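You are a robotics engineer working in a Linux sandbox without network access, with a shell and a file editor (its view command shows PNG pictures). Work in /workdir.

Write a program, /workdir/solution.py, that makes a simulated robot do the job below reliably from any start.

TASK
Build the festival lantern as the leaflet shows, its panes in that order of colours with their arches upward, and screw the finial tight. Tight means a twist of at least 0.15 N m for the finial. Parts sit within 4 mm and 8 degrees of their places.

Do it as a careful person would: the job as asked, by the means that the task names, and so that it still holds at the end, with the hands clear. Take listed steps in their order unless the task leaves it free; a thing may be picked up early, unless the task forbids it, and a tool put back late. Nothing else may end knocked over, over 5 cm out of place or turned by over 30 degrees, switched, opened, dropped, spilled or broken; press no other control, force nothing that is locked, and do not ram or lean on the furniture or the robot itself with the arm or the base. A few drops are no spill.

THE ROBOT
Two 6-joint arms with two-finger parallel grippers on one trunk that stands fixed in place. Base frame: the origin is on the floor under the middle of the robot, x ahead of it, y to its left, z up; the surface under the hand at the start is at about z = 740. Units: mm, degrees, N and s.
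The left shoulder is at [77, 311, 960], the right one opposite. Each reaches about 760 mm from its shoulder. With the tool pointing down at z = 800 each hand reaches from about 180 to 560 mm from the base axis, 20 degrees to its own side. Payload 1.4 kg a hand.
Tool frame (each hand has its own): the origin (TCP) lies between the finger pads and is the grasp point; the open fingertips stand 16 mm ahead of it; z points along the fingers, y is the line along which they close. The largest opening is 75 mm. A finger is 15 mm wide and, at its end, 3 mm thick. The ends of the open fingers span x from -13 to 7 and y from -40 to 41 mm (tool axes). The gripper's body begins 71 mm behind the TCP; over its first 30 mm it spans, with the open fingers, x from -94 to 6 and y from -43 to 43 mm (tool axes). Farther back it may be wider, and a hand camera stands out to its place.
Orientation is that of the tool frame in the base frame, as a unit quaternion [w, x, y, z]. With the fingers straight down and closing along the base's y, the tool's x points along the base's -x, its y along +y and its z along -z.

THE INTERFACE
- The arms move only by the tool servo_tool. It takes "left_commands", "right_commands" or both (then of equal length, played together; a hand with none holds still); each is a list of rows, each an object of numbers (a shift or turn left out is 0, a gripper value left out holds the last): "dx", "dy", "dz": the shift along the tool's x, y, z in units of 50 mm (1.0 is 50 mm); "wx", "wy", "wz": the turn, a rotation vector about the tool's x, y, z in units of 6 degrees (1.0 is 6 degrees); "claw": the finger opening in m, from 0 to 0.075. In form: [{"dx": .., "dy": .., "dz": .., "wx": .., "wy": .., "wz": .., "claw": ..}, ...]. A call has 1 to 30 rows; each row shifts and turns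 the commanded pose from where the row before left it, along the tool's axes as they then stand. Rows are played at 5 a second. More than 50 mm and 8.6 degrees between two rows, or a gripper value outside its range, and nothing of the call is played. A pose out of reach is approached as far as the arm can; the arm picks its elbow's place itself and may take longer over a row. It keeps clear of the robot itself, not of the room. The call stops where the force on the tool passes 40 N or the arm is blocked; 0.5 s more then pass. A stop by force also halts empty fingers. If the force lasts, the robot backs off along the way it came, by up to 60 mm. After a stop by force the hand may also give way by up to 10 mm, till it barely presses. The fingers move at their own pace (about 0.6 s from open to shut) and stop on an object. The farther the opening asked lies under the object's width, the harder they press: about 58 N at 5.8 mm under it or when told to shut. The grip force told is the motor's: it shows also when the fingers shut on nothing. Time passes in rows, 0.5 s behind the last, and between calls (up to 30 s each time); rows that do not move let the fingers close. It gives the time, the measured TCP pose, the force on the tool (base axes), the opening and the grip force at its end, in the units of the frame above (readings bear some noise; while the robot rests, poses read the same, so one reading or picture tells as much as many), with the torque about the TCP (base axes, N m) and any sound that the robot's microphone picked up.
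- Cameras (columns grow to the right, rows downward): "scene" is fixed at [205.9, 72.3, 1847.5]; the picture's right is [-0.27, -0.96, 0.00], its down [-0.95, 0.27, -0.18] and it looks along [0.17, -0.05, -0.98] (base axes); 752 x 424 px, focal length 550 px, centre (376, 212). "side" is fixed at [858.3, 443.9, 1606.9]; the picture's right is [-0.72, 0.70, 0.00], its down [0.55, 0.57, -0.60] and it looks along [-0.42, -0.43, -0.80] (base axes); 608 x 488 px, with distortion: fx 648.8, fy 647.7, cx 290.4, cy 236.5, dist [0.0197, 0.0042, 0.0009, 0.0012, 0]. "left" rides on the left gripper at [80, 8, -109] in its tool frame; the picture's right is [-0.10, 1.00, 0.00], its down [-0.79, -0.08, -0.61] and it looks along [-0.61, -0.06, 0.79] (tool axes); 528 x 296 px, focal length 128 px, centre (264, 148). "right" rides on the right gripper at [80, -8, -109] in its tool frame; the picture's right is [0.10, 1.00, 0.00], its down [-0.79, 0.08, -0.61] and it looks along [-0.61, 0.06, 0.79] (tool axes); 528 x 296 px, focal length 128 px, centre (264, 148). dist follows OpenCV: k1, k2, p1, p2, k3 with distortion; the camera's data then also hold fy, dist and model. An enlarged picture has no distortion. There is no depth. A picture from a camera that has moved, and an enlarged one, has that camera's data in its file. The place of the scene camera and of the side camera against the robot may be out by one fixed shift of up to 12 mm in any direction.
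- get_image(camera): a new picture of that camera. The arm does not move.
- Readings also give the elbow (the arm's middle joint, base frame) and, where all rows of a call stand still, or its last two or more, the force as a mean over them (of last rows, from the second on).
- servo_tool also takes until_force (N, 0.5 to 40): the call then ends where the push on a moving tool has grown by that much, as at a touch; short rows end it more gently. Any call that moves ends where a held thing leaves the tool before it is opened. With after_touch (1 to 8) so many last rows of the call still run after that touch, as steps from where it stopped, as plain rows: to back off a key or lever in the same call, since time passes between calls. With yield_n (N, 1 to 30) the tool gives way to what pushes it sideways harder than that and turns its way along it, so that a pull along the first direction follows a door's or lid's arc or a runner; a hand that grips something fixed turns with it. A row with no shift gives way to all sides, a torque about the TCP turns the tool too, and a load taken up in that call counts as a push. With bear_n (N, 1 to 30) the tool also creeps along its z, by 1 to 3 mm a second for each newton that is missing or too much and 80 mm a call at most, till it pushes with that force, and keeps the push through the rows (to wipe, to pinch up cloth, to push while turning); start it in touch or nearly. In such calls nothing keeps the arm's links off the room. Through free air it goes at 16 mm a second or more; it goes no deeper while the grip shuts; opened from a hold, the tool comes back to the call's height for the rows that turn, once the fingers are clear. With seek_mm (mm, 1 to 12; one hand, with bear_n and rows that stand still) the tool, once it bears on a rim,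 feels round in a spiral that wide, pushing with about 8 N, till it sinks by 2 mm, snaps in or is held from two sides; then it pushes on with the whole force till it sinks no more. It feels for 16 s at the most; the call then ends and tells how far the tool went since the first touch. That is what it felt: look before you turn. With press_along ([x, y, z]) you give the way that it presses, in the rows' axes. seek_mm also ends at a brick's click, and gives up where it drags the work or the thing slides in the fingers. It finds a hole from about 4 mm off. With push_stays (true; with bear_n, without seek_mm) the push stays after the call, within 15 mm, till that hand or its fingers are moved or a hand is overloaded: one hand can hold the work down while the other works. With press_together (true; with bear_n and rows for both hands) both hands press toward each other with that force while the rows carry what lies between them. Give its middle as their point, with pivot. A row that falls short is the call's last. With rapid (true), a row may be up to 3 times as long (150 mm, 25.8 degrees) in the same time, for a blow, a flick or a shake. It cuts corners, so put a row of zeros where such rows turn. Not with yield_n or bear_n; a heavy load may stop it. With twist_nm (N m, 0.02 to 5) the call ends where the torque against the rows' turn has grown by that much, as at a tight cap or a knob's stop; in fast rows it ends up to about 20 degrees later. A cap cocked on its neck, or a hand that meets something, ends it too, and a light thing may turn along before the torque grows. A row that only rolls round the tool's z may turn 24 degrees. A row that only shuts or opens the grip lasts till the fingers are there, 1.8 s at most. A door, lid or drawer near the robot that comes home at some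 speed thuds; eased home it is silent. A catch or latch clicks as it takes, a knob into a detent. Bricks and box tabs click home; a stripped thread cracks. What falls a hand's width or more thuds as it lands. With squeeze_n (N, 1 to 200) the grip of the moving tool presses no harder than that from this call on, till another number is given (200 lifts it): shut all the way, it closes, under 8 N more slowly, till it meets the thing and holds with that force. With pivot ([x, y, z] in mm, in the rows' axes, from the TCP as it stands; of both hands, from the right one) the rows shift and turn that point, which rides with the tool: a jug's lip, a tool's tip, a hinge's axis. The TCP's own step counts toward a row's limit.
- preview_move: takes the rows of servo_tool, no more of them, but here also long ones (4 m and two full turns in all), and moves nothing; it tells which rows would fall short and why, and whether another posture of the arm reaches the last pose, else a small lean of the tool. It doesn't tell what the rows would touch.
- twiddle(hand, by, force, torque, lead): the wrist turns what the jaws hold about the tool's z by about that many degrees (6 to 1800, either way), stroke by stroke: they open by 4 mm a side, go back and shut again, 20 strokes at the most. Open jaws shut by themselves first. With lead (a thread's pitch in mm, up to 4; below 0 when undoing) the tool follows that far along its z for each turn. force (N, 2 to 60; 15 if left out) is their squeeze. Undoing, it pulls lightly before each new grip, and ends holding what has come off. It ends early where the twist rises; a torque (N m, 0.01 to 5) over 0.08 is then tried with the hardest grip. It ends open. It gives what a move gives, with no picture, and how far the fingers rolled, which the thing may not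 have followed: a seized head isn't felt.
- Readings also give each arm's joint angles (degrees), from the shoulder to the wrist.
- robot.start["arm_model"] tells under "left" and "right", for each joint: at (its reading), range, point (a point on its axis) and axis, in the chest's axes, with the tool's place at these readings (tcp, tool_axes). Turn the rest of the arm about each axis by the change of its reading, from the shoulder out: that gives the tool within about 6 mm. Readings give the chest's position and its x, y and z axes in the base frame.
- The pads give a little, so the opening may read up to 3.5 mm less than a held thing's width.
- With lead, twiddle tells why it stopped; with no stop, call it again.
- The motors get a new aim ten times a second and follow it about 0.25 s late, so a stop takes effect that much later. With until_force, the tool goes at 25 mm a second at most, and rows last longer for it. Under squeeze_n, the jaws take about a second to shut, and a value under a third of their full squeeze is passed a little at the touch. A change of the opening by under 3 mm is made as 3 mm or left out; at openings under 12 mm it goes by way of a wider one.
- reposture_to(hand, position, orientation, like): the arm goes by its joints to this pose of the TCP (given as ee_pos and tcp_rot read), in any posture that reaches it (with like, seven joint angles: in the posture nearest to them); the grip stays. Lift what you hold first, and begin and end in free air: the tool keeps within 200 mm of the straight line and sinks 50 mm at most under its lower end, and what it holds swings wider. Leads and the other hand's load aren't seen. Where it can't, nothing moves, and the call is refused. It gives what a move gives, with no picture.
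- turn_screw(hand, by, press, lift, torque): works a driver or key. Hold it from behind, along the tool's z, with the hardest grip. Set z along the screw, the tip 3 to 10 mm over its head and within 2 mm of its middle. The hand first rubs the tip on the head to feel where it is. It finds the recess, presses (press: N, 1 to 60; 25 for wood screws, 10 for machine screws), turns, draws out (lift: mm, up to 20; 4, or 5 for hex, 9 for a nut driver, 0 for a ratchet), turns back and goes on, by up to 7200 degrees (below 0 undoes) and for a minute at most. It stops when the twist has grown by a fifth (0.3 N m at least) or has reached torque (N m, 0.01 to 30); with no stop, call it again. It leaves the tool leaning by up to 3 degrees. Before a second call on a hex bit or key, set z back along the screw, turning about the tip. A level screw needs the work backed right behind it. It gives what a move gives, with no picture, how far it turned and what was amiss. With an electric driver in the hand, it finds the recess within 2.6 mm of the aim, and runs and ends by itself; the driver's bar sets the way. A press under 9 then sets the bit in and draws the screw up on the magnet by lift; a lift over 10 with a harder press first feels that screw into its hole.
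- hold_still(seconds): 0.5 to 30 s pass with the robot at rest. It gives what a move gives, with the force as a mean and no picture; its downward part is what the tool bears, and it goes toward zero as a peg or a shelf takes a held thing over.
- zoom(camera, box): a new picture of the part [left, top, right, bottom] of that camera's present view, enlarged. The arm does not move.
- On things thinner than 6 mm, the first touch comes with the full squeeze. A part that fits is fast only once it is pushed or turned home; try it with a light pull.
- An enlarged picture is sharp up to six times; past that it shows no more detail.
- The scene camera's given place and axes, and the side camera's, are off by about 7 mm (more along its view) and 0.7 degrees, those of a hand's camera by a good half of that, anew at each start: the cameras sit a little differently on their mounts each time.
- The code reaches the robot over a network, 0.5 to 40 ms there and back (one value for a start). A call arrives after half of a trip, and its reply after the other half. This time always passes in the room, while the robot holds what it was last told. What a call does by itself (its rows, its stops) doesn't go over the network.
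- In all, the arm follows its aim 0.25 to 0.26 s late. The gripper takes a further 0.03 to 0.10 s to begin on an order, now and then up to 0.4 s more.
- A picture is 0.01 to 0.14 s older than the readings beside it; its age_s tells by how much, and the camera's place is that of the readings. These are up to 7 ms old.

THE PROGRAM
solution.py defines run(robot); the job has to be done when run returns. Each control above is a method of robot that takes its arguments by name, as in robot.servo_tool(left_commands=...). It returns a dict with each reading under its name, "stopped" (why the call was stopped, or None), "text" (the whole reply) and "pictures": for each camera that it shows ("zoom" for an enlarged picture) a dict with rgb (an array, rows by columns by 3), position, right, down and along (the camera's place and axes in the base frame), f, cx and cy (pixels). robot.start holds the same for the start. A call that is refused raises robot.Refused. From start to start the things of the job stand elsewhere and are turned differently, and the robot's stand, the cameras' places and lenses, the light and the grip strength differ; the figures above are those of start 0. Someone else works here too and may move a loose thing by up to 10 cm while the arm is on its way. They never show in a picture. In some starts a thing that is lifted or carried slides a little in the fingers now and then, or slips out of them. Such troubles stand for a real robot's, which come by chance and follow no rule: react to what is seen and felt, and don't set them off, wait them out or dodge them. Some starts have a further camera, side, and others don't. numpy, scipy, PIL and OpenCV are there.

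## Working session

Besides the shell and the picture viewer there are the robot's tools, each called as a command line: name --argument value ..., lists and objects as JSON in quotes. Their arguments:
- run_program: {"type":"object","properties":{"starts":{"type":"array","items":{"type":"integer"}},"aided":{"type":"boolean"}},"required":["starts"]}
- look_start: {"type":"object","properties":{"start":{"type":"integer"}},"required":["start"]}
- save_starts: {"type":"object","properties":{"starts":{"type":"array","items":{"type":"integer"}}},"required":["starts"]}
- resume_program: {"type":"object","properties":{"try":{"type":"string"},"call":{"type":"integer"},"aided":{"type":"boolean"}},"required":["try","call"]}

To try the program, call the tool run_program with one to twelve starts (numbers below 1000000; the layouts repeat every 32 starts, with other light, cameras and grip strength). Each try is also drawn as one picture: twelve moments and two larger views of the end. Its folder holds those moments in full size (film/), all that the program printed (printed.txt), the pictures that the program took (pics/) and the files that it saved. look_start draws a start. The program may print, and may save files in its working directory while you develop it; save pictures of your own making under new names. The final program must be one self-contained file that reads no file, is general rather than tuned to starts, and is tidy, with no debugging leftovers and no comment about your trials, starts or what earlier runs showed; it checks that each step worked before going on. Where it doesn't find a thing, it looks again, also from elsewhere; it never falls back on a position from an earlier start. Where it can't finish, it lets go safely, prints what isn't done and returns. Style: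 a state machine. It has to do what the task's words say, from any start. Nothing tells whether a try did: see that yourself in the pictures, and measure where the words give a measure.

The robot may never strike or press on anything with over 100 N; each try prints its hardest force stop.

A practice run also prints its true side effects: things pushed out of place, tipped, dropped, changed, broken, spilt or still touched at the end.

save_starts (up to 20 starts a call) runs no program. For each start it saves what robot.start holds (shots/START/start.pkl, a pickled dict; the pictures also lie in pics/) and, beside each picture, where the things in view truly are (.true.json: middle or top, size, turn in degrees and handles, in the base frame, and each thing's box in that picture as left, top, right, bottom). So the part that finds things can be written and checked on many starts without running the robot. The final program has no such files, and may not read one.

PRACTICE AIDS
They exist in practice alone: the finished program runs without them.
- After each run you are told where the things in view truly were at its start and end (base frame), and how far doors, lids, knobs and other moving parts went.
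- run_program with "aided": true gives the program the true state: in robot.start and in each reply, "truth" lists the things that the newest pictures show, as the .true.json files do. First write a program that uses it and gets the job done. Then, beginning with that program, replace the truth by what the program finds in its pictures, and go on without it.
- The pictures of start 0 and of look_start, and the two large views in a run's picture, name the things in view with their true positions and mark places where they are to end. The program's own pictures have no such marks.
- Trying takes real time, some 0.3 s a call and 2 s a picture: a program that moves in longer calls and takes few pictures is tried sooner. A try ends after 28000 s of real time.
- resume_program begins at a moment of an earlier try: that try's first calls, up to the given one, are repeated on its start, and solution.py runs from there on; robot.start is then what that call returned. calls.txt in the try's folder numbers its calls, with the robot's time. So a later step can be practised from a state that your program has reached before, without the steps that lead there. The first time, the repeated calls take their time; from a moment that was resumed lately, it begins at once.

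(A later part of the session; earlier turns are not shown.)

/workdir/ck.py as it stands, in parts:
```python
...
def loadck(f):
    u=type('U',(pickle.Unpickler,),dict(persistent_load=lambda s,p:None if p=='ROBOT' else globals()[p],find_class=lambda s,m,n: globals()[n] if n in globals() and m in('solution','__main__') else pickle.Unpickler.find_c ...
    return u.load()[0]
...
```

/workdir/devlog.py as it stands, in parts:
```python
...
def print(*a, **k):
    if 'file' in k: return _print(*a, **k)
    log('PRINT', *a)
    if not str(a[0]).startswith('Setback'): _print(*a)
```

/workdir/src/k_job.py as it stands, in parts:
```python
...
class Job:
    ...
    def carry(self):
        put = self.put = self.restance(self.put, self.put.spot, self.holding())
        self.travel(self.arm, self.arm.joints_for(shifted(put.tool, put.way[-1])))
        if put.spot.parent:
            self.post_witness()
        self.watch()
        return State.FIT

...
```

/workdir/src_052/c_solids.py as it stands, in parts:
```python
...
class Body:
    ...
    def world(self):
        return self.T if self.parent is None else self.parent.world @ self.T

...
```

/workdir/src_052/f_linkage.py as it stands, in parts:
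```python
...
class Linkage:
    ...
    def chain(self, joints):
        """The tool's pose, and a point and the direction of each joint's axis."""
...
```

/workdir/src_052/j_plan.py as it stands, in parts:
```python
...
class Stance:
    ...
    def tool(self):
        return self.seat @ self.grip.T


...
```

```bash
cd /workdir && python3 seg.py 054_start205 535 575 | cut -c1-230 | head -70; cat src/i_room.py
```

```text
536 obs124 r tcp [113.8 -58.4 30.9] sup 1421/.88
536 pillar [69.2 -40.3 32.2] ax[54.1 -13.3] | E [-.80 -.58 .78] tilt 103 moved [-.42 .01 -.01 -.07 .21 0] sup 74/.77
536 STATE carry pillar sb3 rt846
538 play r n48 tcp [-131.2 -553.4 32.6] err [1.6 .16 3.4] .44 F [-.80 .50 -.50] gap 13.7 g30.6
540 obs125 r tcp [-131.2 -553.4 32.6] sup 54/.81
540 pillar [-129.4 -506.7 20.9] ax[.35 -57.3] | E [-1.1 -1.7 -.35] tilt 90 moved [0 0 0 -.01 -.02 0] sup 54/.81
540 STATE fit pillar sb3 rt857
541 play r n6 tcp [-131.8 -553 12.5] err [1.3 .48 1.9] .13 F [.50 -.20 -.20] gap 13.7 g30.1
543 obs126 r tcp [-131.8 -553 12.5] sup 48/.73
543 pillar [-130 -506.3 .70] ax[.32 -57.3] | E [-.70 -1.3 -.37] tilt 90 moved [0 -.02 0 -.02 -.10 0] sup 48/.73
544 play r n3 tcp [-132.4 -553.8 9.5] err [.65 -.13 3.5] .11 F [-2.3 1.3 5.1] gap 13.7 g31
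544 STATE release pillar sb3 rt861
545 play r n3 claw 30.4 tcp [-128 -554.9 10.5] err [5 -1.2 4.5] .89 F [0 1.3 4.4] gap 30.7 g.10
546 play r n5 tcp [-129.9 -544.9 41.8] err [1.4 .11 1.9] .31 F [1.1 -1 .10] gap 30.7 g.20
546 STATE check pillar sb3 rt863
546 STATE examine pillar sb3.5 rt863
547 play r n8 tcp [-122 -548.9 84.4] err [-.56 -.14 2.6] .29 F [-.60 1.2 .30] gap 30.7 g0
549 obs127 r tcp [-122 -548.9 84.4] sup 0/0
550 play r n20 tcp [-124.5 -549.3 117.2] err [-.92 .94 1.7] .30 F [.90 -.20 -.40] gap 30.7 g0
552 obs128 r tcp [-123.5 -547.2 118] sup 113/.68
552 FIND find_near True pillar [-133.3 -505.2 .51] ax[.10 -57.3] | E [-1.3 -.23 2.6] tilt 90 z0 perched False moved 4.5
552 STATE choose pillar sb3.5 rt870
552 STATE plan pillar sb3.5 rt870
552 take r at [-133 -505 1] tilt25 w14.4 c2 q[-57 54 86 50 67 27] | put r at [1 -62 16] tilt70 w14.4 c.90 q[34 28 139 -56 90 1]
552 STATE fetch pillar sb3.5 rt871
553 STOPPED stopped in row 11 (right hand): the arm was blocked (forearm on something outside); the commanded pose is now the measured one
554 play r n19 claw 30.4 tcp [-137.7 -562.2 103.1] err [6.5 25.6 22.1] 52.7 F [.40 -.80 -.30] gap 30.7 g.10
554 SETBACK fetch the right arm was stopped: stopped in row 11 (right hand): the arm was blocked (forearm on something outside); the commanded pose is now the measured one
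554 STATE recover pillar sb4.5 rt874
554 STATE examine pillar sb4.5 rt874
555 play r n11 tcp [-144.4 -551.5 85.2] err [1.6 .20 -1.3] .22 F [1.7 -1.7 .50] gap 30.7 g.10
557 obs129 r tcp [-144.8 -551.8 84.9] sup 117/.70
558 play r n16 tcp [-121.2 -563.9 117.6] err [1.1 -1.8 -.77] .14 F [-.20 -1.1 0] gap 30.7 g.10
560 obs130 r tcp [-121 -563.7 117.6] sup 2/.67
560 FIND find_near True pillar [-132.7 -504.6 -1.4] ax[.19 -57.3] | E [-.51 .45 .66] tilt 90 z0 perched False moved 2.2
560 STATE choose pillar sb4.5 rt881
560 STATE plan pillar sb4.5 rt881
560 take r at [-133 -505 -1] tilt21 w14.4 c2.2 q[-54 58 77 60 75 33] | put r at [1 -61 16] tilt70 w14.4 c.90 q[34 28 139 -55 90 1]
560 STATE fetch pillar sb4.5 rt882
561 STOPPED stopped in row 9 (right hand): the arm was blocked; the commanded pose is now the measured one
562 play r n12 claw 30.4 tcp [-129.1 -573 92.8] err [8 14.3 12.2] 20.8 F [-.10 1 .60] gap 30.7 g0
562 SETBACK fetch the right arm was stopped: stopped in row 9 (right hand): the arm was blocked; the commanded pose is now the measured one
562 STATE recover pillar sb5.5 rt885
562 STATE examine pillar sb5.5 rt885
563 play r n7 tcp [-126.5 -546.8 83.8] err [3 -3.5 -.94] .83 F [.40 .20 -.70] gap 30.7 g0
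565 obs131 r tcp [-126.4 -546 83.8] sup 8/.46
566 play r n15 tcp [-124.7 -551.2 115] err [1.9 -4.5 -1.3] 1.2 F [-.80 0 -.60] gap 30.7 g.10
568 obs132 r tcp [-124.7 -551.7 115.1] sup 117/.71
568 FIND find_near True pillar [-133.1 -504.4 -1.1] ax[.03 -57.3] | E [-1.1 .61 .96] tilt 90 z0 perched False moved .70
568 STATE choose pillar sb5.5 rt892
568 STATE plan pillar sb5.5 rt892
568 take r at [-133 -504 -1] tilt21 w14.4 c2.1 q[-54 58 78 59 75 32] | put r at [1 -61 16] tilt70 w14.4 c.90 q[34 28 139 -55 90 1]
568 STATE fetch pillar sb5.5 rt893
569 STOPPED stopped in row 12 (right hand): the arm was blocked (forearm on something outside); the commanded pose is now the measured one
570 play r n20 claw 30.4 tcp [-137 -564.1 102.7] err [2.4 22.1 20.7] 53.1 F [-.40 .20 -.40] gap 30.7 g0
570 SETBACK fetch the right arm was stopped: stopped in row 12 (right hand): the arm was blocked (forearm on something outside); the commanded pose is now the measured one
570 STATE recover pillar sb6.5 rt896
570 STATE examine pillar sb6.5 rt896
571 play r n12 tcp [-125.8 -549.7 114.2] err [.88 -2.8 -2.5] .54 F [.30 -.60 -.10] gap 30.7 g0
573 obs133 r tcp [-126.2 -550.1 114.3] sup 116/.71
574 play r n17 tcp [-131.2 -539.2 118.5] err [1.4 -2 -2.1] .49 F [-.30 -.10 .10] gap 30.7 g0


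# ---------------------------------------------------------------------------- what is in the way

class Bulk:
    """The room that a hand takes up at one opening, with what it holds, in the tool's frame."""

    def __init__(self, hulls):
        self.skin = np.concatenate([hull.skin(7.0) for hull in hulls])
        self.low, self.high = self.skin.min(0), self.skin.max(0)
        self.hulls = hulls

    @staticmethod
    @functools.cache
    def of_hand(gap):
        camera = box((70, -25, -140), (108, 25, -102))
        stalk = Hull(np.r_[camera, box((-20, -20, -150), (-10, 20, -105))], 'finger')
        heel = Hull(box((-98, -27 - gap / 2, -70), (-66, 27 + gap / 2, -50)), 'finger')
        return Bulk(hand_solids(gap) + [stalk, heel])

    @staticmethod
    def of_load(part):
        low, high = part.skin.min(0), part.skin.max(0)
        if part.name in PANE_COLOURS:
            corners = box(low, high)
        else:
            corners = [polar(1.035 * high[1], angle, z) for angle in range(0, 360, 30) for z in (low[2], high[2])]
        return Bulk([Hull(carry(part.T, corners), 'other')])

    def distance(self, points, limit):
        points = points[((points > self.low - limit) & (points < self.high + limit)).all(1)]
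        return min([limit] + [distance_to(hull, points) for hull in self.hulls])


def distance_to(hull, points):
    return (hull.planes[:, :3] @ points.T + hull.planes[:, 3:]).max(0).min(initial=np.inf)


class Room:
    """The things round the robot, as far as they are known."""

    FAR = 25.0

    def __init__(self, board, leaflet):
        self.fixtures, self.parts = fixtures(), []
        self.mishaps = []   # poses of a hand in which something has gone wrong
        _, mat, self.base, stands = self.fixtures
        self.fittings, self.stands = (np.concatenate([solid.skin(3.0) for solid in solids])
                                      for solids in (self.base.solids[1:], stands.solids))
        table = box((-400, -1000, -60), (600, 1000, TABLE_Z))
        self.leaflet = Body('leaflet', [Hull(np.r_[LEAFLET, LEAFLET * [0, 1, 0] + [150, 0, 0]], 'other')], leaflet)
        leaflet = carry(leaflet, (self.leaflet.solids[0].corners - [75, 0, 0]) * [1.12, 1.02, 1.1] + [75, 0, 0])
        chest = carry(inverse(board), box((-100, -450, 600), (163, 450, 853)))
        self.floors = [Hull(table, 'table'), mat.solids[0]]
        shoulders = [carry(inverse(board), [polar(67, angle, z) + [60, y, 0] for angle in range(0, 360, 30) for z in (600, 1000)])
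                     for y in (-300, 300)]
        self.walls = [Hull(corners, 'other') for corners in [leaflet, chest] + shoulders]

    def scene(self, *without):
        return self.fixtures + [self.leaflet] + [part for part in self.parts if part not in without]

    def mishaps_near(self, tools):
        """How often something has gone wrong with a hand in about this pose, or in each of many."""
        return sum((np.abs(tools[..., :3, 3] - T[:3, 3]).max(-1) < 45) & ((tools[..., :3, :3] * T[:3, :3]).sum((-2, -1)) > 2.93)
                   for T in self.mishaps)

    def obstacles(self, *without):
        parts = [part for part in self.parts if part not in without and (part.parent is None or part.rides_on(self.base))]
        return np.concatenate([self.stands, carry(self.base.T, self.fittings)] + [carry(part.world, part.berth) for part in parts])

    def clearance(self, arm, joints, bulks, obstacles):
        """How far a hand, its load and its wrist are from the ground, and from all other things."""
        T, links = arm.bones(joints)
        skin = carry(T, np.concatenate([bulk.skin for bulk in bulks]))
        obstacles = obstacles[np.abs(obstacles - T[:3, 3]).max(1) < 330]
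        local = carry(inverse(T), obstacles)
        high = obstacles[obstacles[:, 2] > links[:, 2].min() - 70][::3]
        around = [bulk.distance(local, self.FAR) for bulk in bulks]
        around += [min(distance_to(wall, skin) - 4, distance_to(wall, links) - 42) for wall in self.walls]
        around.append(np.linalg.norm(high[:, None] - links, axis=2).min(initial=np.inf) - 42)
        below = [distance_to(floor, skin) for floor in self.floors]
        below.append(distance_to(self.base.solids[0], carry(inverse(self.base.T), skin)))
        return min(self.FAR, *below), min(around)
```

View /workdir/runs/054_start205/film.png

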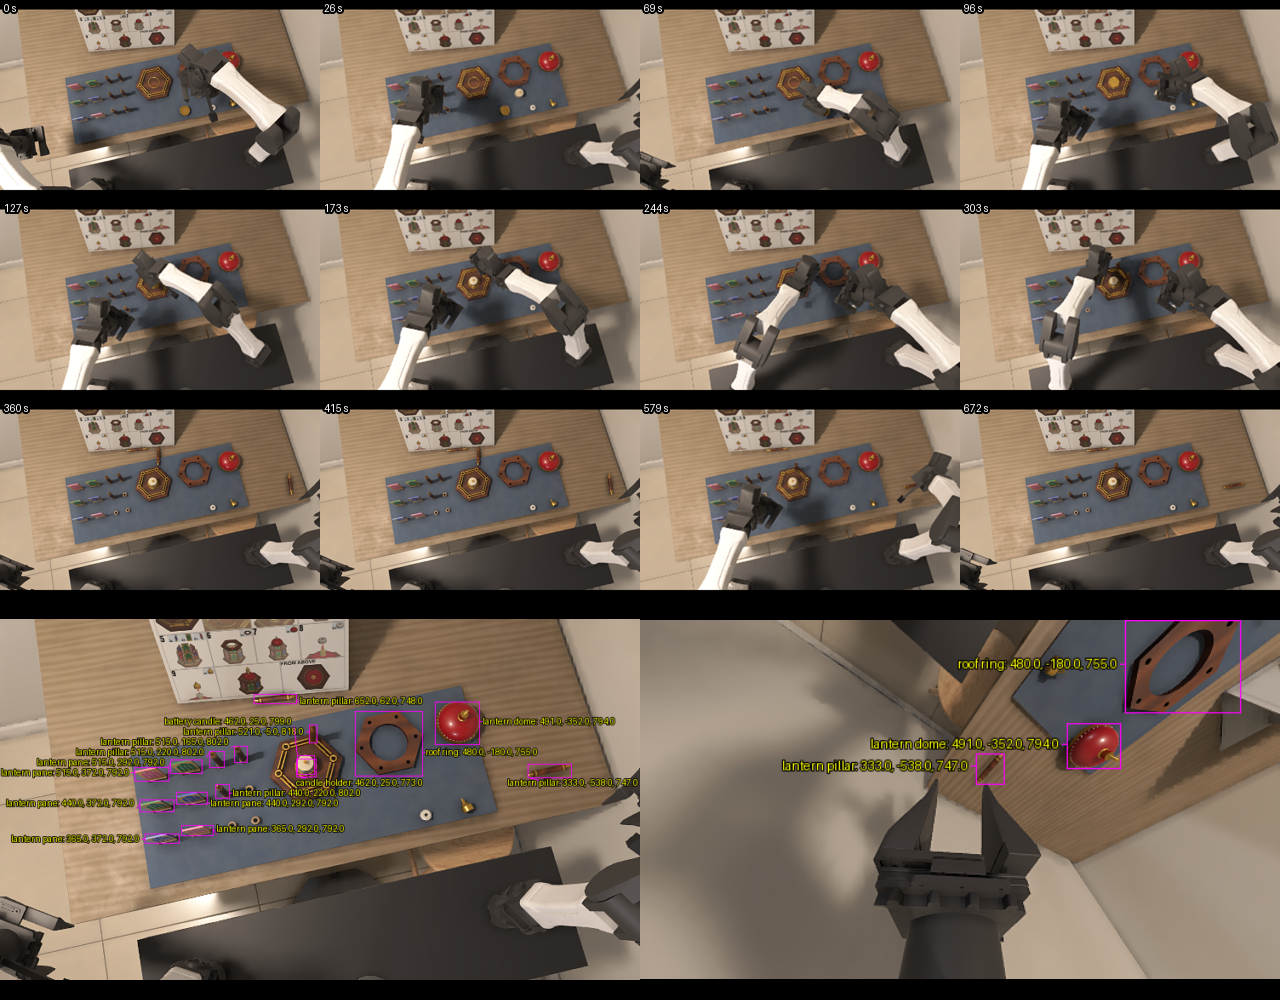

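```bash
cd /workdir && sed -n 550,556p runs/054_start205/calls.txt | cut -c1-400; cat rf.py | head -30; grep -l "something outside" runs/*/log.txt | head -20; grep -n "ORIGIN" dev.py | cut -c1-600; ls shots | head -50 | tr '\n' ' '
```

```text
550 532.5 s servo_tool
551 532.5 s get_image
552 532.5 s zoom
553 537.4 s servo_tool
554 538.5 s servo_tool
555 541.4 s servo_tool
556 541.4 s get_image
from dev import *
# replay of FIND entries
@functools.cache
def obs(run): return pickle.load(open(f'/workdir/runs/{run}/obs.pkl','rb'))
def entry(run,call,kind=None):
    O=obs(run); return next(k for k,o in enumerate(O) if o['n']==-1 and o['call']==call and (kind is None or o['find']==kind))
def setup(run,k):
    O=obs(run); o=O[k]; F=fixtures(); F[2].T=o['base']
    leaf=Body('leaflet', [Hull(np.r_[LEAFLET, LEAFLET * [0, 1, 0] + [150, 0, 0]], 'other')], o['leaf'])
    others=F+[leaf]+[Part(n,T.copy()) for n,T in o['parts']]; p=Part(o['name'],o['T0'].copy()); pm=picmap(run); n=len(o['cams'])
    if o['find']=='find_near':
        prev=[q for q in O[:k] if q['n']>0][-n:]; fs=[pm[q['call']-len(q['cams'])+2] for q in prev]
    else: fs=[pm[c] for c in sorted(c for c in pm if c<=o['call'])[-n:]]
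    vs=[View(loadpic(f),Body('c',T=T.copy()),b) for f,T,b in zip(fs,o['camT'],o['bals'])]
    return o,vs,p,others
def desc(p): return f'c{p.centre.round(1)} ax{p.T[:3,2].round(2)}'
if __name__=='__main__':
    run=sys.argv[1]; o,vs,p,others=setup(run,entry(run,int(sys.argv[2]),'find_near')); ims=[]
    print('run gave',o['ok'],carry(o['T'],p.middle),o['T'][:3,2])
    c=likely_poses(vs,p,others,p.centre,22,[p.T]); C=[v.camera.T.copy() for v in vs]
    for s,T in [(0,p.T)]+c:
        p.T=T; a=desc(p); sc,p.T,per=settle(vs,p,others,vs[1:]); m=Match(vs,others+[p],{p:[.01]*6},[4],[p],3.0)
        print(f'{s:.0f}',a,'->',desc(p),f'{sc:.0f}',per,'ev',np.round(evidence(vs,p,others,110)),'sup',np.round(m.support(p,2),2),f'h{p.height_over_ground(p.T):.1f}')
        ims+= [overlay(v,others+[p],1,only=[p]) for v in vs]
    sheet(ims,len(vs)*(2 if len(vs)==1 else 1),'v/a.png')
runs/045_start99/log.txt
runs/054_start205/log.txt
6:ORIGIN={0:(465,-30),1:(465,20),2:(465,-80),3:(565,70),4:(465,-30),5:(465,20),6:(515,20),7:(515,-80),8:(465,-80),9:(415,-30),10:(465,-30),11:(515,20),12:(565,70),13:(465,20),14:(515,-80),15:(565,-30),16:(465,20),17:(515,20),18:(465,20),19:(515,20),20:(465,20),21:(515,-80),22:(515,-30),23:(465,20)}
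7:def origin(n): return np.array([*ORIGIN[n%32],749.])
0 1 10 11 2 3 4 5 6 7 8 9 
```

```bash
cd /workdir && cat devlog.py | cut -c1-220; cat src/e_kit.py | cut -c1-200
```

```text
# ---- development logging
import time as _time, pickle as _pickle, traceback as _tb, os as _os
import builtins as _bi; _print = _bi.print
np.set_printoptions(precision=2, suppress=True, linewidth=220)
_T0 = _time.time(); _LOG = open('log.txt', 'w'); _N = [0, 0.0, 0]; _TRUTH = [None]; _JOB = [None]; _OBS = []; _GF = [{}]; _BUDGET = [2400]
def log(*a):
    print(f'[{_N[0]:4d} {_N[1]:6.1f}]', *a, file=_LOG, flush=True)
class _Robot:
    def __init__(s, r): s.r = r; s.start = r.start; s.Refused = r.Refused
    def __getattr__(s, n):
        def f(**k):
            r = getattr(s.r, n)(**k); _N[0] += 1; _N[1] = r.get('time_s', _N[1])
            if r.get('truth'): _TRUTH[0] = r['truth']
            _GF[0] = {x: r.get(x + '_gripper_force') for x in ('left', 'right')}
            if r.get('stopped'): log('   STOPPED', r['stopped'])
            t = r.get('text', '')
            if 'out of reach' in t: log('   OUTOFREACH', [l[:200] for l in t.split('\n') if 'out of reach' in l])
            for l in t.split('\n'):
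                if any(w in l.lower() for w in ('sound', 'click', 'thud', 'crack', 'heard', 'micro')): log('   TEXT', l[:200])
            if n == 'servo_tool' and set(k) - {'left_commands', 'right_commands', 'squeeze_n'} or n in ('twiddle',): log('   REPLY', [l[:200] for l in t.split('\n') if not l.startswith(('left_', 'right_', 'chest', 'time_
            return r
        return f
def _overlay(view, scene, match):
    im = view.rgb[:, :, ::-1].copy()
    for e in match.edges:
        if e.view is view:
            for p, w, m in zip(view.project(carry(e.body.world, e.local)), e.weight, e.misses()):
                q = np.round(p).astype(int)
                if 0 <= q[0] < im.shape[1] and 0 <= q[1] < im.shape[0]: im[q[1], q[0]] = (0, 255, 0) if w > .3 and abs(m) < 1.5 else (0, 0, 255)
    return im
def _pdesc(p):
    T = p.world; s = f'{p.name} {T[:3, 3]} ax{np.degrees(T[:2, 2])}'
    if p.parent: s += f' inhand {to_step(p.T @ _JOB[0].take.grip.T)}' if False else ''
    t = _TRUTH[0]
    if t and _JOB[0].O is not None:
        t = t['things'] if isinstance(t, dict) else t
        c = carry(T, (p.skin.min(0) + p.skin.max(0)) / 2); k = 'pane' if p.name in PANE_COLOURS else p.name
        t = [x for x in t if k in x['name'].split()[-1]]
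        if t:
            x = min(t, key=lambda x: norm(x['centre'] - _JOB[0].O - c)); s += f' | est-true {c - (x["centre"] - _JOB[0].O)} tilt {x["tilt"]}'
    return s
_observe = Job.observe
def _obs(self, arm, focus, radius, parts=None, *a, **k):
    T0 = arm.tool.T.copy(); P0 = {p: p.T.copy() for p in parts or {}}; t = _time.process_time()
    views, m = _observe(self, arm, focus, radius, parts, *a, **k); _N[2] += 1
    log(f' obs{_N[2]} {arm.side[0]} tcp {arm.tool.T[:3, 3]} d {to_step(inverse(T0) @ arm.tool.T)} sup {m.support()[0]:.0f}/{m.support()[1]:.2f} {_time.process_time() - t:.1f}s')
    for p in P0: log(f'      {_pdesc(p)} moved {to_step(inverse(P0[p]) @ p.T)} sup {m.support(p)[0]:.0f}/{m.support(p)[1]:.2f}')
    cv2.imwrite(f'o{_N[2]:03d}.jpg', np.hstack([_overlay(v, None, m) for v in views]), [1, 90, cv2.IMWRITE_JPEG_SAMPLING_FACTOR, cv2.IMWRITE_JPEG_SAMPLING_FACTOR_444])
    _OBS.append(dict(n=_N[2], call=_N[0], side=arm.side, tool=arm.tool.T, read=arm.read, gap=arm.gap, mount=arm.eye.body.T, bal=views[0].balance, free=[self.room.parts.index(p) for p in P0 if p in self.room.parts],
                     parts=[(p.name, p.world, p.steady, p.parent is not None) for p in self.room.parts], cams=[(v.f, v.centre) for v in views], camT=[v.camera.world for v in views], bals=[v.balance for v in views], base=
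    return views, m
Job.observe = _obs
_play = Arm.play
def _pl(self, readings, claw=None, **o):
    r = _play(self, readings, claw, **o); e = self.foot[:3, :3] @ (self.read[:3, 3] - readings[-1][:3, 3])
    log(f'   play {self.side[0]} n{len(readings)} claw {claw} {o or ""} tcp {self.tool.T[:3, 3]} err {e} {apart(self.read, readings[-1])[1]:.2f} F {self.force} M {self.torque} gap {self.gap} g{_GF[0].get(self.side)}')
    return r
Arm.play = _pl
def _sdesc(s):
    if s is None: return 'None'
    T = s.tool; q = s.arm.joints_for(T); return f'{s.arm.side[0]} at {s.seat[:3, 3].round()} tilt{angle_between(T[:3, 2], -UP):.0f} w{s.grip.width} c{s.cost:.1f} q{q.round()}'
_wr = Job.watch_roof
def _wroof(self):
    r = _wr(self); t = _TRUTH[0]; a = self.arm; s = ''
    if t:
        t = t['things'] if isinstance(t, dict) else t; d = {x['name'].split()[-1]: x for x in t}
        s = ' '.join(f"{k[0]} {(np.array(d[k]['centre']) - self.O)[:2]} y{d[k]['yaw']:.0f}" for k in ('dome', 'ring') if k in d)
    fz, mz = a.force[2], a.twist_about(self.part.world[:3, 3])
    log(f'ROOF a{self.angle:.0f} h{self.part.T[2, 3]:.1f} sway {self.sway()[:2].round(1)} tw {self.twist():.1f} push {a.push:.0f} Fz {fz:.1f} Mz {mz:.2f} raw {a.torque[2]:.2f} trim {self.trim[:2].round(1)} hand{to_step(i
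    return r
Job.watch_roof = _wroof
def _outline(view, part, scene):
    im = view.rgb[:, :, ::-1].copy(); loc, d = view.outline(part, 4); P = carry(part.world, loc); px = view.project(P); i = np.flatnonzero(view.inside(px))
    if len(i):
        al = unit(view.project(P[i] + .01 * d[i] @ part.world[:3, :3].T) - px[i]); n = al[:, ::-1] * [1, -1]
        dep = view.cast([part], np.r_[px[i] - .004 * n, px[i] + .004 * n])[0]
        for p in px[i][np.abs(dep.reshape(2, -1).min(0) - np.linalg.norm(P[i] - view.camera.world[:3, 3], axis=1)) < 1.2]: im[int(p[1] + .5), int(p[0] + .5)] = (0, 255, 0)
    return im
def _finder(name):
    f = globals()[name]
    def g(views, part, others, *a, **k):
        t = _time.process_time(); T0 = part.world; r = f(views, part, others, *a, **k)
        log('  FIND', name, r, _pdesc(part), f'z{part.world[2, 2]:.2f} perched {part.perched} moved {norm(carry(part.world - T0, part.middle)):.1f}', f'{_time.process_time() - t:.0f}s')
        _OBS.append(dict(n=-1, find=name, call=_N[0], side='', ok=r, T0=T0, T=part.world, name=part.name, camT=[v.camera.world for v in views], cams=[(v.f, v.centre) for v in views], bals=[v.balance for v in views], trut
                         base=_JOB[0].room.base.T, leaf=_JOB[0].room.leaflet.T, parts=[(p.name, p.world) for p in _JOB[0].room.parts if p is not part]))
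        vs = sorted(views, key=lambda v: np.abs(v.project(part.centre) / v.size - .5).max())[:2]
        if vs and len({v.rgb.shape for v in vs}) == 1: cv2.imwrite(f'f{_N[0]:04d}_{name[5:]}_{part.name}.jpg', np.hstack([_outline(v, part, others) for v in vs]), [1, 90, cv2.IMWRITE_JPEG_SAMPLING_FACTOR, cv2.IMWRITE_JPE
        return r
    globals()[name] = g
for _n in ('find_part', 'find_near', 'find_in_hand'): _finder(_n)
_ts = Job.take_stock
def _tsl(self, view):
    n = len(self.doubtful); _ts(self, view)
    if len(self.doubtful) > n: log('  DOUBTFUL', [_pdesc(p) for p in self.doubtful[n:]])
Job.take_stock = _tsl
import io as _io, zlib as _zlib, base64 as _b64
View.__getstate__ = lambda s: {k: v for k, v in s.__dict__.items() if k not in ('rgb', 'smooth')}
def _vcopy(s):
    v = object.__new__(View); v.__dict__.update(s.__dict__); return v
View.__copy__ = _vcopy
Part.__getstate__ = lambda s: {k: v for k, v in s.__dict__.items() if k not in ('skin', 'solids')}
def _pset(s, d): Part.__init__(s, d['name']); s.__dict__.update(d)
Part.__setstate__ = _pset
class _P(_pickle.Pickler):
    def persistent_id(s, o):
        if isinstance(o, _Robot): return 'ROBOT'
        if isinstance(o, type) and globals().get(o.__name__) is o: return o.__name__
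def _save(job, f, name):
    b = _io.BytesIO(); _P(b).dump((job, name, _N[:])); open(f, 'wb').write(_zlib.compress(b.getvalue()))
def _load(data, robot):
    u = type('U', (_pickle.Unpickler,), dict(persistent_load=lambda s, p: robot if p == 'ROBOT' else globals()[p]))(_io.BytesIO(_zlib.decompress(data)))
    return u.load()
def _wrap(name):
    f = getattr(Job, name)
    def g(self, *a):
        log('STATE', name, self.step.name if self.step else '', f'sb{self.setbacks}', f'rt{_time.time() - _T0:.0f}')
        if name in ('choose', 'thread', 'reach', 'tighten', 'recover', 'fit', 'fetch', 'examine', 'nudge', 'search') and self.steps: _save(self, f'ck{_N[0]:04d}_{name}.pkl', name)
        try: r = f(self, *a)
        except Setback as e: log('SETBACK', name, e); raise
        except Exception as e: log('SETBACK CRASH', _tb.format_exc()); raise Setback('crash')
        if _N[0] > _BUDGET[0] and name not in ('give_up', 'finish'): log('BUDGET'); return State.END
        if name == 'survey': log(self.arms[0].board[:3, 3], [(p.name, p.T[:3, 3].round().tolist()) for p in self.room.parts[6:]])
        if name == 'plan' and r in (State.FETCH, State.CARRY): log('   take', _sdesc(self.take), '| put', _sdesc(self.put))
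        return r
    setattr(Job, name, g)
for _n in [s.name.lower() for s in State]:
    if hasattr(Job, _n): _wrap(_n)
def run(robot):
    if '_CK' in globals() and robot.start.get('time_s', 0) > 1:
        job, name, n = _load(_b64.b64decode(_CK), _Robot(robot)); _JOB[0] = job; _N[:] = n; first = State[name.upper()]
        for a in job.arms:
            st = a.stopped; a.note(robot.start) if a.side + '_ee_pos' in robot.start else None
            if apart(a.aim, a.read)[0] > 12: a.aim = a.read; job.witness = None; log('DIVERGED', a.side)
    else:
        job = _JOB[0] = Job(_Robot(robot)); job.O = None; t = robot.start.get('truth'); first = State.SURVEY
        if t:
            t = t['things'] if isinstance(t, dict) else t
            p = np.array([x['centre'] for x in t if 'pillar' in x['name']]); job.O = np.array([p[:, 0].min() + 100, p[:, 1].max() - 200, 749])
    try: experiment(job) if 'experiment' in globals() else job.run(first)
    except Exception: log(_tb.format_exc()); print(_tb.format_exc()[-300:])
    log('END cpu', _time.process_time()); _pickle.dump(_OBS, open('obs.pkl', 'wb'))
def print(*a, **k):
    if 'file' in k: return _print(*a, **k)
    log('PRINT', *a)
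    if not str(a[0]).startswith('Setback'): _print(*a)

# ---------------------------------------------------------------------------- the kit and the hands

TABLE_Z, TABLE_LOW, TABLE_HIGH = -9.0, (-230.0, -750.0), (420.0, 480.0)
LEAFLET = np.array([(0, -211, 0), (0, 211, 0), (130, 211, 268), (130, -211, 268)], float)   # about the middle of its foot
MAT_LOW, MAT_HIGH = np.array([-200.0, -410.0]), np.array([120.0, 410.0])
FLOOR_Z, RIM_Z = 16.0, 28.0     # the top of the lantern's base, and of its sockets and rails
SOCKET_RADIUS = 66.0
SLOT_RADIUS = SOCKET_RADIUS * math.cos(math.pi / 6)
PILLAR_STANDS = [pose((x, y, 0)) for x in (-100, -25, 50) for y in (145, 200)]
PANE_STANDS = [pose((x, y, 0)) for x in (-100, -25, 50) for y in (272, 352)]
PANE_COLOURS = ('green', 'blue', 'pink')    # as on the leaflet: from the back round to the left, twice


def rail(T, profile, material, faces=()):
    """A bar along y beside a pane's foot, with this profile of (x, z)."""
    return Hull(carry(T, [(x, y, z) for x, z in profile for y in (-22.6, 22.6)]), material, faces)


def fixtures():
    """The table, the board, the lantern's base and the stands."""
    tops = [(UP, 'wood')] + [(polar(1, angle, 0.85), 'wood') for angle in range(0, 360, 60)]
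    base = [Hull(hexagon(76.2, 0) + hexagon(76.2, 14.1) + hexagon(74.6, FLOOR_Z), 'wood side', tops),
            Lathe([(26.4, FLOOR_Z, 'brass side'), (26.4, 20.4, 'brass'), (23.8, 20.4, 'brass side'), (23.8, FLOOR_Z, '')])]
    for angle in range(0, 360, 60):
        base.append(Lathe([(8.5, FLOOR_Z, 'brass side'), (8.5, RIM_Z, 'brass'), (5.8, RIM_Z, 'brass'),
                           (4.8, RIM_Z - 1, 'brass side'), (4.8, FLOOR_Z, '')], polar(SOCKET_RADIUS, angle + 30)))
        for side in (0, 180):
            T = spun(angle + side, polar(SLOT_RADIUS, angle))
            profile = [(2.25, FLOOR_Z), (5.65, FLOOR_Z), (5.65, RIM_Z), (3.65, RIM_Z), (2.25, RIM_Z - 1.4)]
            base.append(rail(T, profile, 'brass side', [(UP, 'brass'), (T[:3, :3] @ [-1, 0, 1], 'brass')]))
    stands = [Lathe([(9.45, 0, 'stand'), (9.45, 11.8, 'stand'), (5, 11.8, 'stand'), (5, 0, '')], T[:3, 3])
              for T in PILLAR_STANDS]
    stands += [rail(T @ spun(side), [(2.4, 0), (5.3, 0), (5.3, 11), (2.4, 11)], 'stand')
               for T in PANE_STANDS for side in (0, 180)]
    return [Body('table', [Hull(box((*TABLE_LOW, -40), (*TABLE_HIGH, TABLE_Z)), 'table')]),
            Body('board', [Hull(box((*MAT_LOW, TABLE_Z), (*MAT_HIGH, 0)), 'board', [(UP, 'mat')])]),
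            Body('base', base), Body('stands', stands)]


def pane_solids(colour):
    arch = [(18, 15.5), (18, 60), (15, 69), (0, 79.5)]
    window = [(x, side * y, z) for x in (-2.05, 2.05) for side in (-1, 1) for y, z in arch]
    return [Hull(box((-2, -23.5, 0), (2, 23.5, 86)), colour, [((1, 0, 0), 'frame'), ((-1, 0, 0), 'frame')]),
            Hull(window, colour)]


SOLIDS = {
    'holder': [Lathe([(0, 0, 'gilt'), (22.5, 0, 'outer gilt'), (23, 0.5, 'outer gilt'), (23, 15.2, 'gilt'), (22.4, 15.8, 'gilt'),
                      (20.4, 15.8, 'gilt'), (19.5, 14.9, 'inner gilt'), (19.5, 8.3, 'gilt'), (0, 8.3, '')])],
    'candle': [Lathe([(0, 0, 'wax'), (19, 0, 'wax'), (19, 29.8, 'wax'), (18.1, 30.7, 'wax'), (1.5, 30.7, 'flame'),
                      (4.5, 38.5, 'flame'), (3.6, 45, 'flame'), (0, 52, '')])],
    'pillar': [Lathe([(0, 0, 'gilt'), (3.4, 0, 'gilt'), (4.5, 2.5, 'gilt'), (4.5, 12, 'wood side'), (7.2, 12, 'wood side'),
                      (7.2, 14.5, 'frame'), (7.2, 19, 'wood side'), (7.2, 83, 'frame'), (7.2, 87.5, 'wood side'),
                      (7.2, 90, 'wood side'), (3.9, 90, 'gilt'), (3.9, 100, 'gilt'), (0.8, 106, 'gilt'), (0, 106, '')])],
    'ring': [Hull(hexagon(71, 0) + hexagon(71, 12), 'wood side', [(UP, 'wood'), (-UP, 'wood')],
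                  [(0, 0, 45.8)] + [(*polar(SOCKET_RADIUS, 30 + 60 * k)[:2], 4.5) for k in range(6)])],
    'dome': [Lathe([(0, 0, 'gilt'), (44, 0, 'gilt'), (44, 7.2, 'gilt'), (52, 7.2, 'gilt'), (52, 10, 'gilt'), (47.6, 10, 'red')]
                   + [(47.6 * math.cos(a), 16 + 36.8 * math.sin(a), 'red') for a in np.linspace(0.02, 1.25, 8)]
                   + [(11.2, 51.9, 'gilt'), (11.2, 54.6, 'gilt'), (8.8, 54.6, 'gilt'), (8.8, 68, 'gilt'),
                      (2.9, 68, 'gilt'), (2.9, 88, 'gilt'), (1.5, 90, 'gilt'), (0, 90, '')])],
    'bead': [Lathe([(3.5, 1.2, 'bead'), (4.8, 0, 'bead'), (9.1, 0, 'bead'), (12.6, 3, 'bead'), (12.6, 11.3, 'bead'),
                    (9.1, 14.3, 'bead'), (4.8, 14.3, 'bead'), (3.5, 13.1, 'finger'), (3.5, 1.2, '')])],
    'finial': [Lathe([(0, 12, 'bore'), (3.3, 12, 'bore'), (3.3, 0, 'gilt'), (10, 0, 'gilt'), (12.75, 2.2, 'gilt'),
                      (12.75, 14, 'gilt'), (6, 20.3, 'gilt'), (0.9, 34, 'gilt'), (0, 34, '')])],
    **{colour: pane_solids(colour) for colour in PANE_COLOURS},
}

PADS = pose((0.8, 0, 12))   # where the fingers take things, in the tool's frame
FINGER = ((16, -5, 6.7, 2.7), (-11.8, -26.1, 7.4, 7.1), (-44.5, -62, 7, 21.2), (-60, -94, 7, 27))  # z, x, x, thickness


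@functools.cache
def hand_solids(gap):
    """The fingers at this opening, the gripper's body and the wrist, in the tool's frame."""
    solids = [Hull(box((-94, -45, -101), (7, 45, -60)), 'finger'), Hull(box((-80, -36, -200), (-10, 36, -101)), 'finger')]
    for side in (1, -1):
        rings = [[(x, side * (gap / 2 + y), z) for x in (low, high) for y in (0, thick)] for z, low, high, thick in FINGER]
        solids += [Hull(a + b, 'finger') for a, b in zip(rings, rings[1:])]
    return solids


CAMERA_SOLIDS = [Hull(box((-12, -12, -27), (12, 12, -3)), 'finger'),     # its case and its stalk, in its own frame
                 Hull(np.r_[box((-6, -10, -21), (6, -10, -9)), box((-6, -85, 20), (6, -85, 32))], 'finger')]
```

```bash
cd /workdir && export OMP_NUM_THREADS=1 OPENBLAS_NUM_THREADS=1 && cat ck.py; grep -n -B3 -A3 "something outside" runs/045_start99/log.txt | cut -c1-250 | head -30; cat src/f_linkage.py; cat > t_wall.py <<'E'
from dev import *
ims=[cv2.imread(f'shots/{k}/pics/000_scene.png') for k in range(12)]
ims=[cv2.resize(i,(500,282)) for i in ims]
cv2.imwrite('v/a.png',np.vstack([np.hstack(ims[k:k+3]) for k in range(0,12,3)]))
E
python3 t_wall.py
```

```text
from rf import *
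import io,zlib
def _pset(s, d): Part.__init__(s, d['name']); s.__dict__.update(d)
Part.__setstate__=_pset
def loadck(f):
    u=type('U',(pickle.Unpickler,),dict(persistent_load=lambda s,p:None if p=='ROBOT' else globals()[p],find_class=lambda s,m,n: globals()[n] if n in globals() and m in('solution','__main__') else pickle.Unpickler.find_class(s,m,n)))(io.BytesIO(zlib.decompress(open(f,'rb').read())))
    return u.load()[0]
def anyck(run): return loadck(sorted(glob.glob(f'/workdir/runs/{run}/ck*'))[1])
834-[ 816 1044.0] STATE plan pillar sb10.5 rt2413
835-[ 816 1044.0]    take r at [-170. -512.    0.] tilt22 w14.4 c2.3 q[-46.  58.  78.  53.  70.  41.] | put r at [  5. -69.  16.] tilt70 w14.4 c1.5 q[ 37.  45. 103. -36. 115.  10.]
836-[ 816 1044.0] STATE fetch pillar sb10.5 rt2415
837:[ 817 1050.2]    STOPPED stopped in row 12 (right hand): the arm was blocked (forearm on something outside); the commanded pose is now the measured one
838-[ 817 1050.2]    play r n18 claw 30.4  tcp [-193.69 -566.41   88.62] err [-17.95  33.65   4.51] 39.70 F [0.8 0.8 1. ] M [-0.02 -0.03 -0.02] gap 30.9 g0.1
839:[ 817 1050.2] SETBACK fetch the right arm was stopped: stopped in row 12 (right hand): the arm was blocked (forearm on something outside); the commanded pose is now the measured one
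840:[ 817 1050.2] PRINT Setback: the right arm was stopped: stopped in row 12 (right hand): the arm was blocked (forearm on something outside); the commanded pose is now the measured one
841-[ 817 1050.2] STATE recover pillar sb11.5 rt2420
842-[ 817 1050.2] STATE examine pillar sb11.5 rt2420
843-[ 818 1053.4]    play r n12 claw None  tcp [-174.38 -561.51  122.82] err [ 0.38 -2.34 -1.32] 0.31 F [ 1.   0.  -0.5] M [0.03 0.   0.02] gap 30.9 g0.0
--
849-[ 823 1057.8] STATE plan pillar sb11.5 rt2436
850-[ 823 1057.8]    take r at [-171. -511.   -0.] tilt21 w14.4 c2.5 q[-45.  60.  73.  58.  73.  43.] | put r at [  5. -69.  16.] tilt70 w14.4 c1.5 q[ 37.  45. 103. -36. 115.  10.]
851-[ 823 1057.8] STATE fetch pillar sb11.5 rt2438
852:[ 824 1063.2]    STOPPED stopped in row 7 (right hand): the arm was blocked (forearm on something outside); the commanded pose is now the measured one
853-[ 824 1063.2]    play r n9 claw 30.4  tcp [-174.71 -565.09   93.3 ] err [-0.34 30.64  8.  ] 13.61 F [0.3 0.5 0.5] M [0.03 0.05 0.  ] gap 30.9 g0.2
854:[ 824 1063.2] SETBACK fetch the right arm was stopped: stopped in row 7 (right hand): the arm was blocked (forearm on something outside); the commanded pose is now the measured one
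855:[ 824 1063.2] PRINT Setback: the right arm was stopped: stopped in row 7 (right hand): the arm was blocked (forearm on something outside); the commanded pose is now the measured one
856-[ 824 1063.2] STATE recover pillar sb12.5 rt2443
857-[ 824 1063.2] STATE examine pillar sb12.5 rt2443
858-[ 825 1065.9]    play r n9 claw None  tcp [-176.92 -544.64   92.63] err [ 2.23 -3.49 -2.97] 0.68 F [ 1.1 -0.1 -0.2] M [ 0.01 -0.01  0.  ] gap 30.9 g0.1

# ---------------------------------------------------------------------------- an arm's joints

class Linkage:
    """The six moving joints of an arm, in the robot's base frame: turn, shoulder, elbow, and three at the wrist."""

    MOVING = [0, 1, 3, 4, 5, 6]

    def __init__(self, model, chest):
        self.rest = np.array(model['at'])[self.MOVING]
        self.limits = np.array(model['range'])[self.MOVING]
        self.points = carry(chest, np.array(model['point'])[self.MOVING])
        self.axes = unit(np.array(model['axis'])[self.MOVING] @ chest[:3, :3].T)
        self.tool = chest @ pose(model['tcp'], squared(np.array(model['tool_axes']).T))
        foot, shoulder, elbow, wrist, hinge, roll = self.points
        self.sense = np.sign(self.axes[0, 2])
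        self.root = np.array([foot[0], foot[1], shoulder[2]])
        self.offset = norm(shoulder - self.root)
        self.upper, self.fore = norm(elbow - shoulder), norm(wrist - elbow)
        self.kink = angle_between(wrist - elbow, UP) - self.rest[1] - self.rest[2]
        crossing = hinge + self.axes[4] * ((roll - hinge) @ self.axes[4])
        self.neck, self.crossing = norm(crossing - wrist), carry(inverse(self.tool), crossing)

    def chain(self, joints):
        """The tool's pose, and a point and the direction of each joint's axis."""
        T, points, axes = np.eye(4), [], []
        for point, axis, angle in zip(self.points, self.axes, joints - self.rest):
            points.append(carry(T, point))
            axes.append(T[:3, :3] @ axis)
            rotation = turn(axis * angle)
            T = T @ pose(point - rotation @ point, rotation)
        return T @ self.tool, np.array(points), np.array(axes)

    def solve(self, T, clip=False):
        """The joint angles for a tool pose, or for a stack of them; out of reach they are NaN, or clipped."""
        x, z = T[..., :3, 0], T[..., :3, 2]
        wrist = T[..., :3, 3] + T[..., :3, :3] @ self.crossing - self.root
        azimuth = np.arctan2(wrist[..., 1], wrist[..., 0])
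        cosine, sine = np.cos(azimuth), np.sin(azimuth)
        pitch = (np.arctan2(z[..., 0] * cosine + z[..., 1] * sine, z[..., 2]) + math.pi / 4) % (2 * math.pi) - math.pi / 4
        lean = np.arcsin(np.clip(z[..., 1] * cosine - z[..., 0] * sine, -1, 1))
        plain = np.stack([np.cos(pitch) * cosine, np.cos(pitch) * sine, -np.sin(pitch)], -1)
        roll = np.arctan2((x * np.cross(z, plain)).sum(-1), (x * plain).sum(-1))
        out = np.hypot(wrist[..., 0], wrist[..., 1]) - self.offset - self.neck * np.sin(pitch)
        up = wrist[..., 2] - self.neck * np.cos(pitch)
        stretch = (out ** 2 + up ** 2 - self.upper ** 2 - self.fore ** 2) / (2 * self.upper * self.fore)
        bend = np.where(clip | (np.abs(stretch) <= 1), np.arccos(np.clip(stretch, -1, 1)), np.nan)
        shoulder = np.arctan2(out, up) - np.arctan2(self.fore * np.sin(bend), self.upper + self.fore * np.cos(bend))
        elbow = bend - math.radians(self.kink)
        return np.degrees(np.stack([self.sense * azimuth, shoulder, elbow, pitch - shoulder - elbow,
                                    math.pi / 2 - self.sense * lean, self.sense * roll], -1))

    def margin(self, joints):
        """How far the joints are from their limits, and the elbow from straight."""
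        room = np.minimum(joints - self.limits[:, 0], self.limits[:, 1] - joints).min(-1)
        return np.nan_to_num(np.minimum(room, (joints[..., 2] + self.kink - 14) / 3), nan=-99)
```

View /workdir/v/a.png

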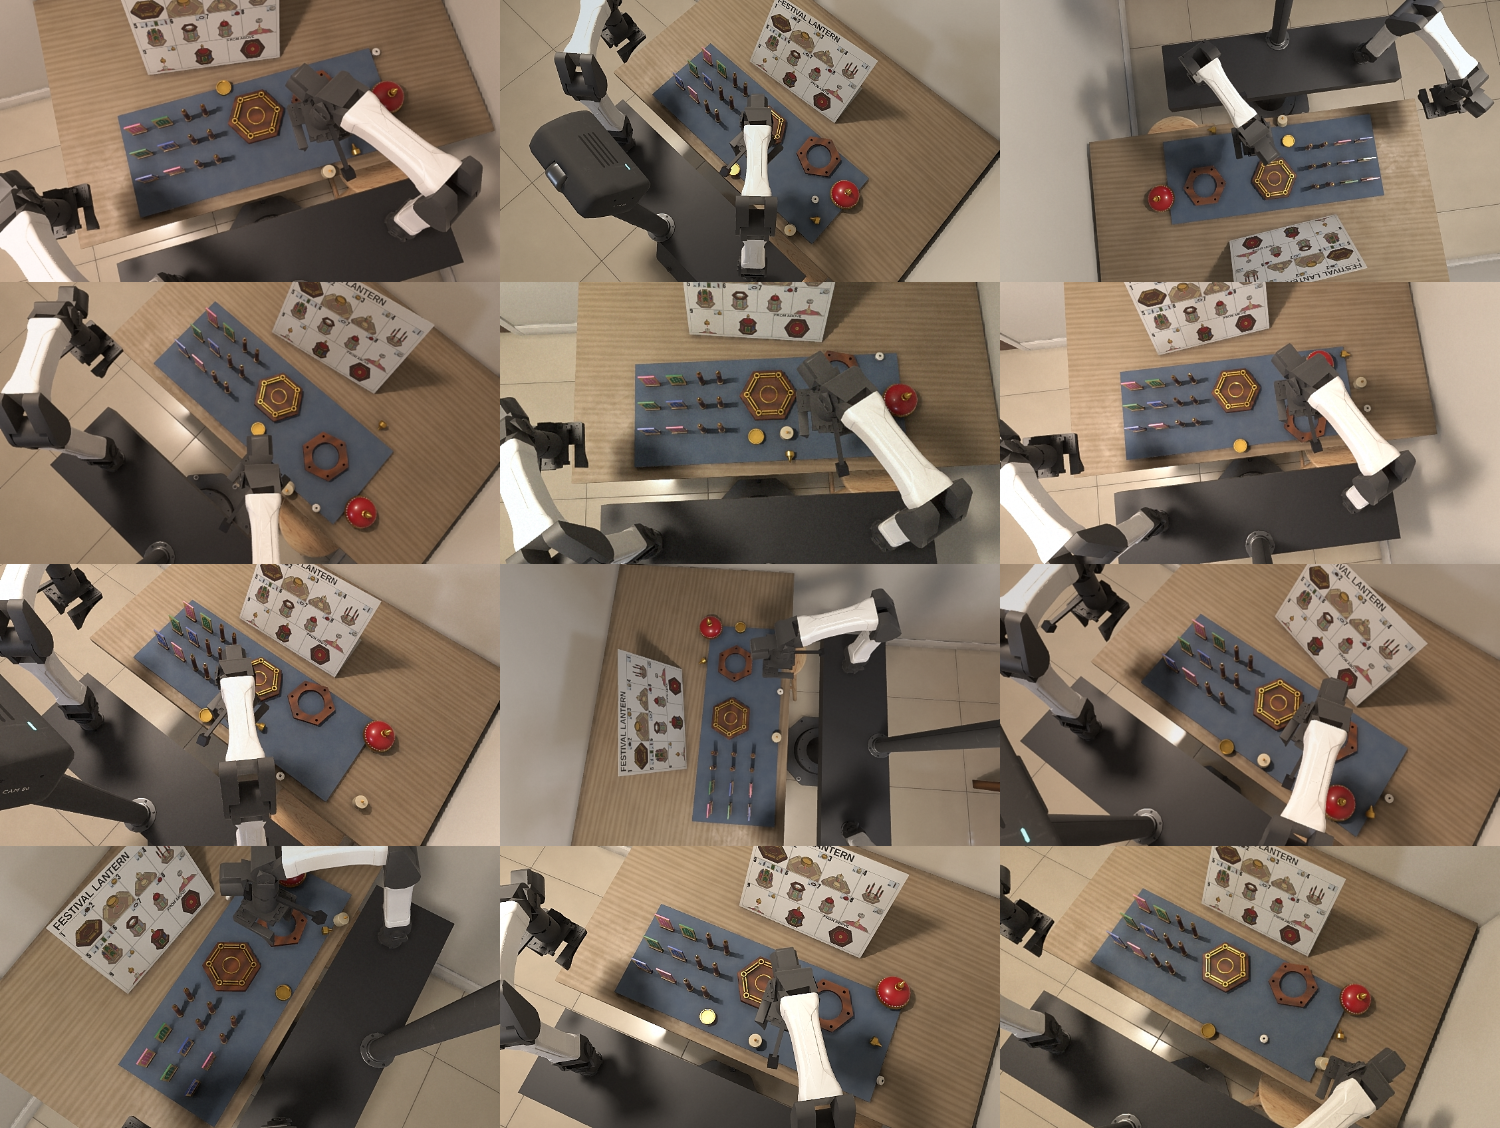

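```bash
cd /workdir && export OMP_NUM_THREADS=1 OPENBLAS_NUM_THREADS=1 && cat > t_wall.py <<'E'
from ck import *
for run,lo,hi in (('054_start205',550,640),('045_start99',815,860)):
  for f in sorted(glob.glob(f'runs/{run}/ck*_recover.pkl')):
    n=int(f.split('ck')[1][:4])
    if lo<n<hi:
        j=loadck(f); a=j.arms[1]; T,p,ax=a.linkage.chain(a.joints); P=carry(a.foot,p)
        print(run,n,a.joints.round(),'elbow',P[2].round(),'wrist',P[3].round(),'hinge',P[4].round(),'tcp',a.tool.T[:3,3].round(),'cam',a.eye.body.world[:3,3].round())
E
python3 t_wall.py | cut -c1-250
```

```text
054_start205 554 [-51.  29. 100.  47.  67. -13.] elbow [-311. -440.  441.] wrist [-167. -618.  335.] hinge [-139. -653.  265.] tcp [-138. -562.  103.] cam [-248. -539.  190.]
054_start205 562 [-47.  36.  90.  55.  86.  30.] elbow [-285. -455.  424.] wrist [-127. -627.  330.] hinge [-101. -655.  255.] tcp [-129. -573.   93.] cam [-162. -500.  210.]
054_start205 570 [-49.  31.  96.  51.  71.  -9.] elbow [-302. -445.  436.] wrist [-152. -621.  337.] hinge [-124. -653.  265.] tcp [-137. -564.  103.] cam [-237. -537.  200.]
054_start205 578 [-47.  37.  90.  58.  85.  31.] elbow [-283. -457.  422.] wrist [-126. -629.  327.] hinge [-102. -655.  250.] tcp [-133. -565.   92.] cam [-162. -497.  214.]
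054_start205 586 [-47.  37.  91.  57.  80.   8.] elbow [-283. -458.  421.] wrist [-127. -629.  322.] hinge [-104. -654.  246.] tcp [-141. -560.   90.] cam [-205. -515.  209.]
054_start205 594 [-50.  32. 101.  44.  76.   5.] elbow [-303. -447.  436.] wrist [-160. -619.  320.] hinge [-131. -653.  249.] tcp [-141. -571.   83.] cam [-222. -517.  187.]
054_start205 602 [-46.  37.  89.  57.  91.  40.] elbow [-280. -457.  421.] wrist [-119. -628.  328.] hinge [ -94. -654.  253.] tcp [-129. -578.   89.] cam [-138. -497.  206.]
054_start205 610 [-49.  31.  98.  46.  75.   5.] elbow [-302. -444.  437.] wrist [-154. -619.  331.] hinge [-123. -654.  262.] tcp [-130. -573.   95.] cam [-216. -520.  196.]
054_start205 618 [-55.  24. 108.  40.  60. -20.] elbow [-332. -430.  452.] wrist [-204. -613.  334.] hinge [-175. -653.  267.] tcp [-151. -565.  106.] cam [-274. -545.  174.]
054_start205 626 [-47.  37.  91.  57.  83.  28.] elbow [-283. -459.  422.] wrist [-129. -630.  319.] hinge [-106. -654.  242.] tcp [-135. -558.   87.] cam [-168. -496.  211.]
045_start99 817 [-41.  33.  98.  44.  72.  12.] elbow [-388. -478.  434.] wrist [-218. -626.  320.] hinge [-183. -656.  250.] tcp [-194. -566.   89.] cam [-273. -528.  182.]
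045_start99 824 [-38.  43.  80.  63.  83.  46.] elbow [-353. -493.  406.] wrist [-164. -639.  324.] hinge [-138. -658.  246.] tcp [-175. -565.   93.] cam [-189. -507.  207.]
045_start99 831 [-38.  40.  85.  57.  78.  14.] elbow [-362. -488.  415.] wrist [-177. -634.  323.] hinge [-148. -657.  248.] tcp [-186. -566.   91.] cam [-250. -530.  197.]
```

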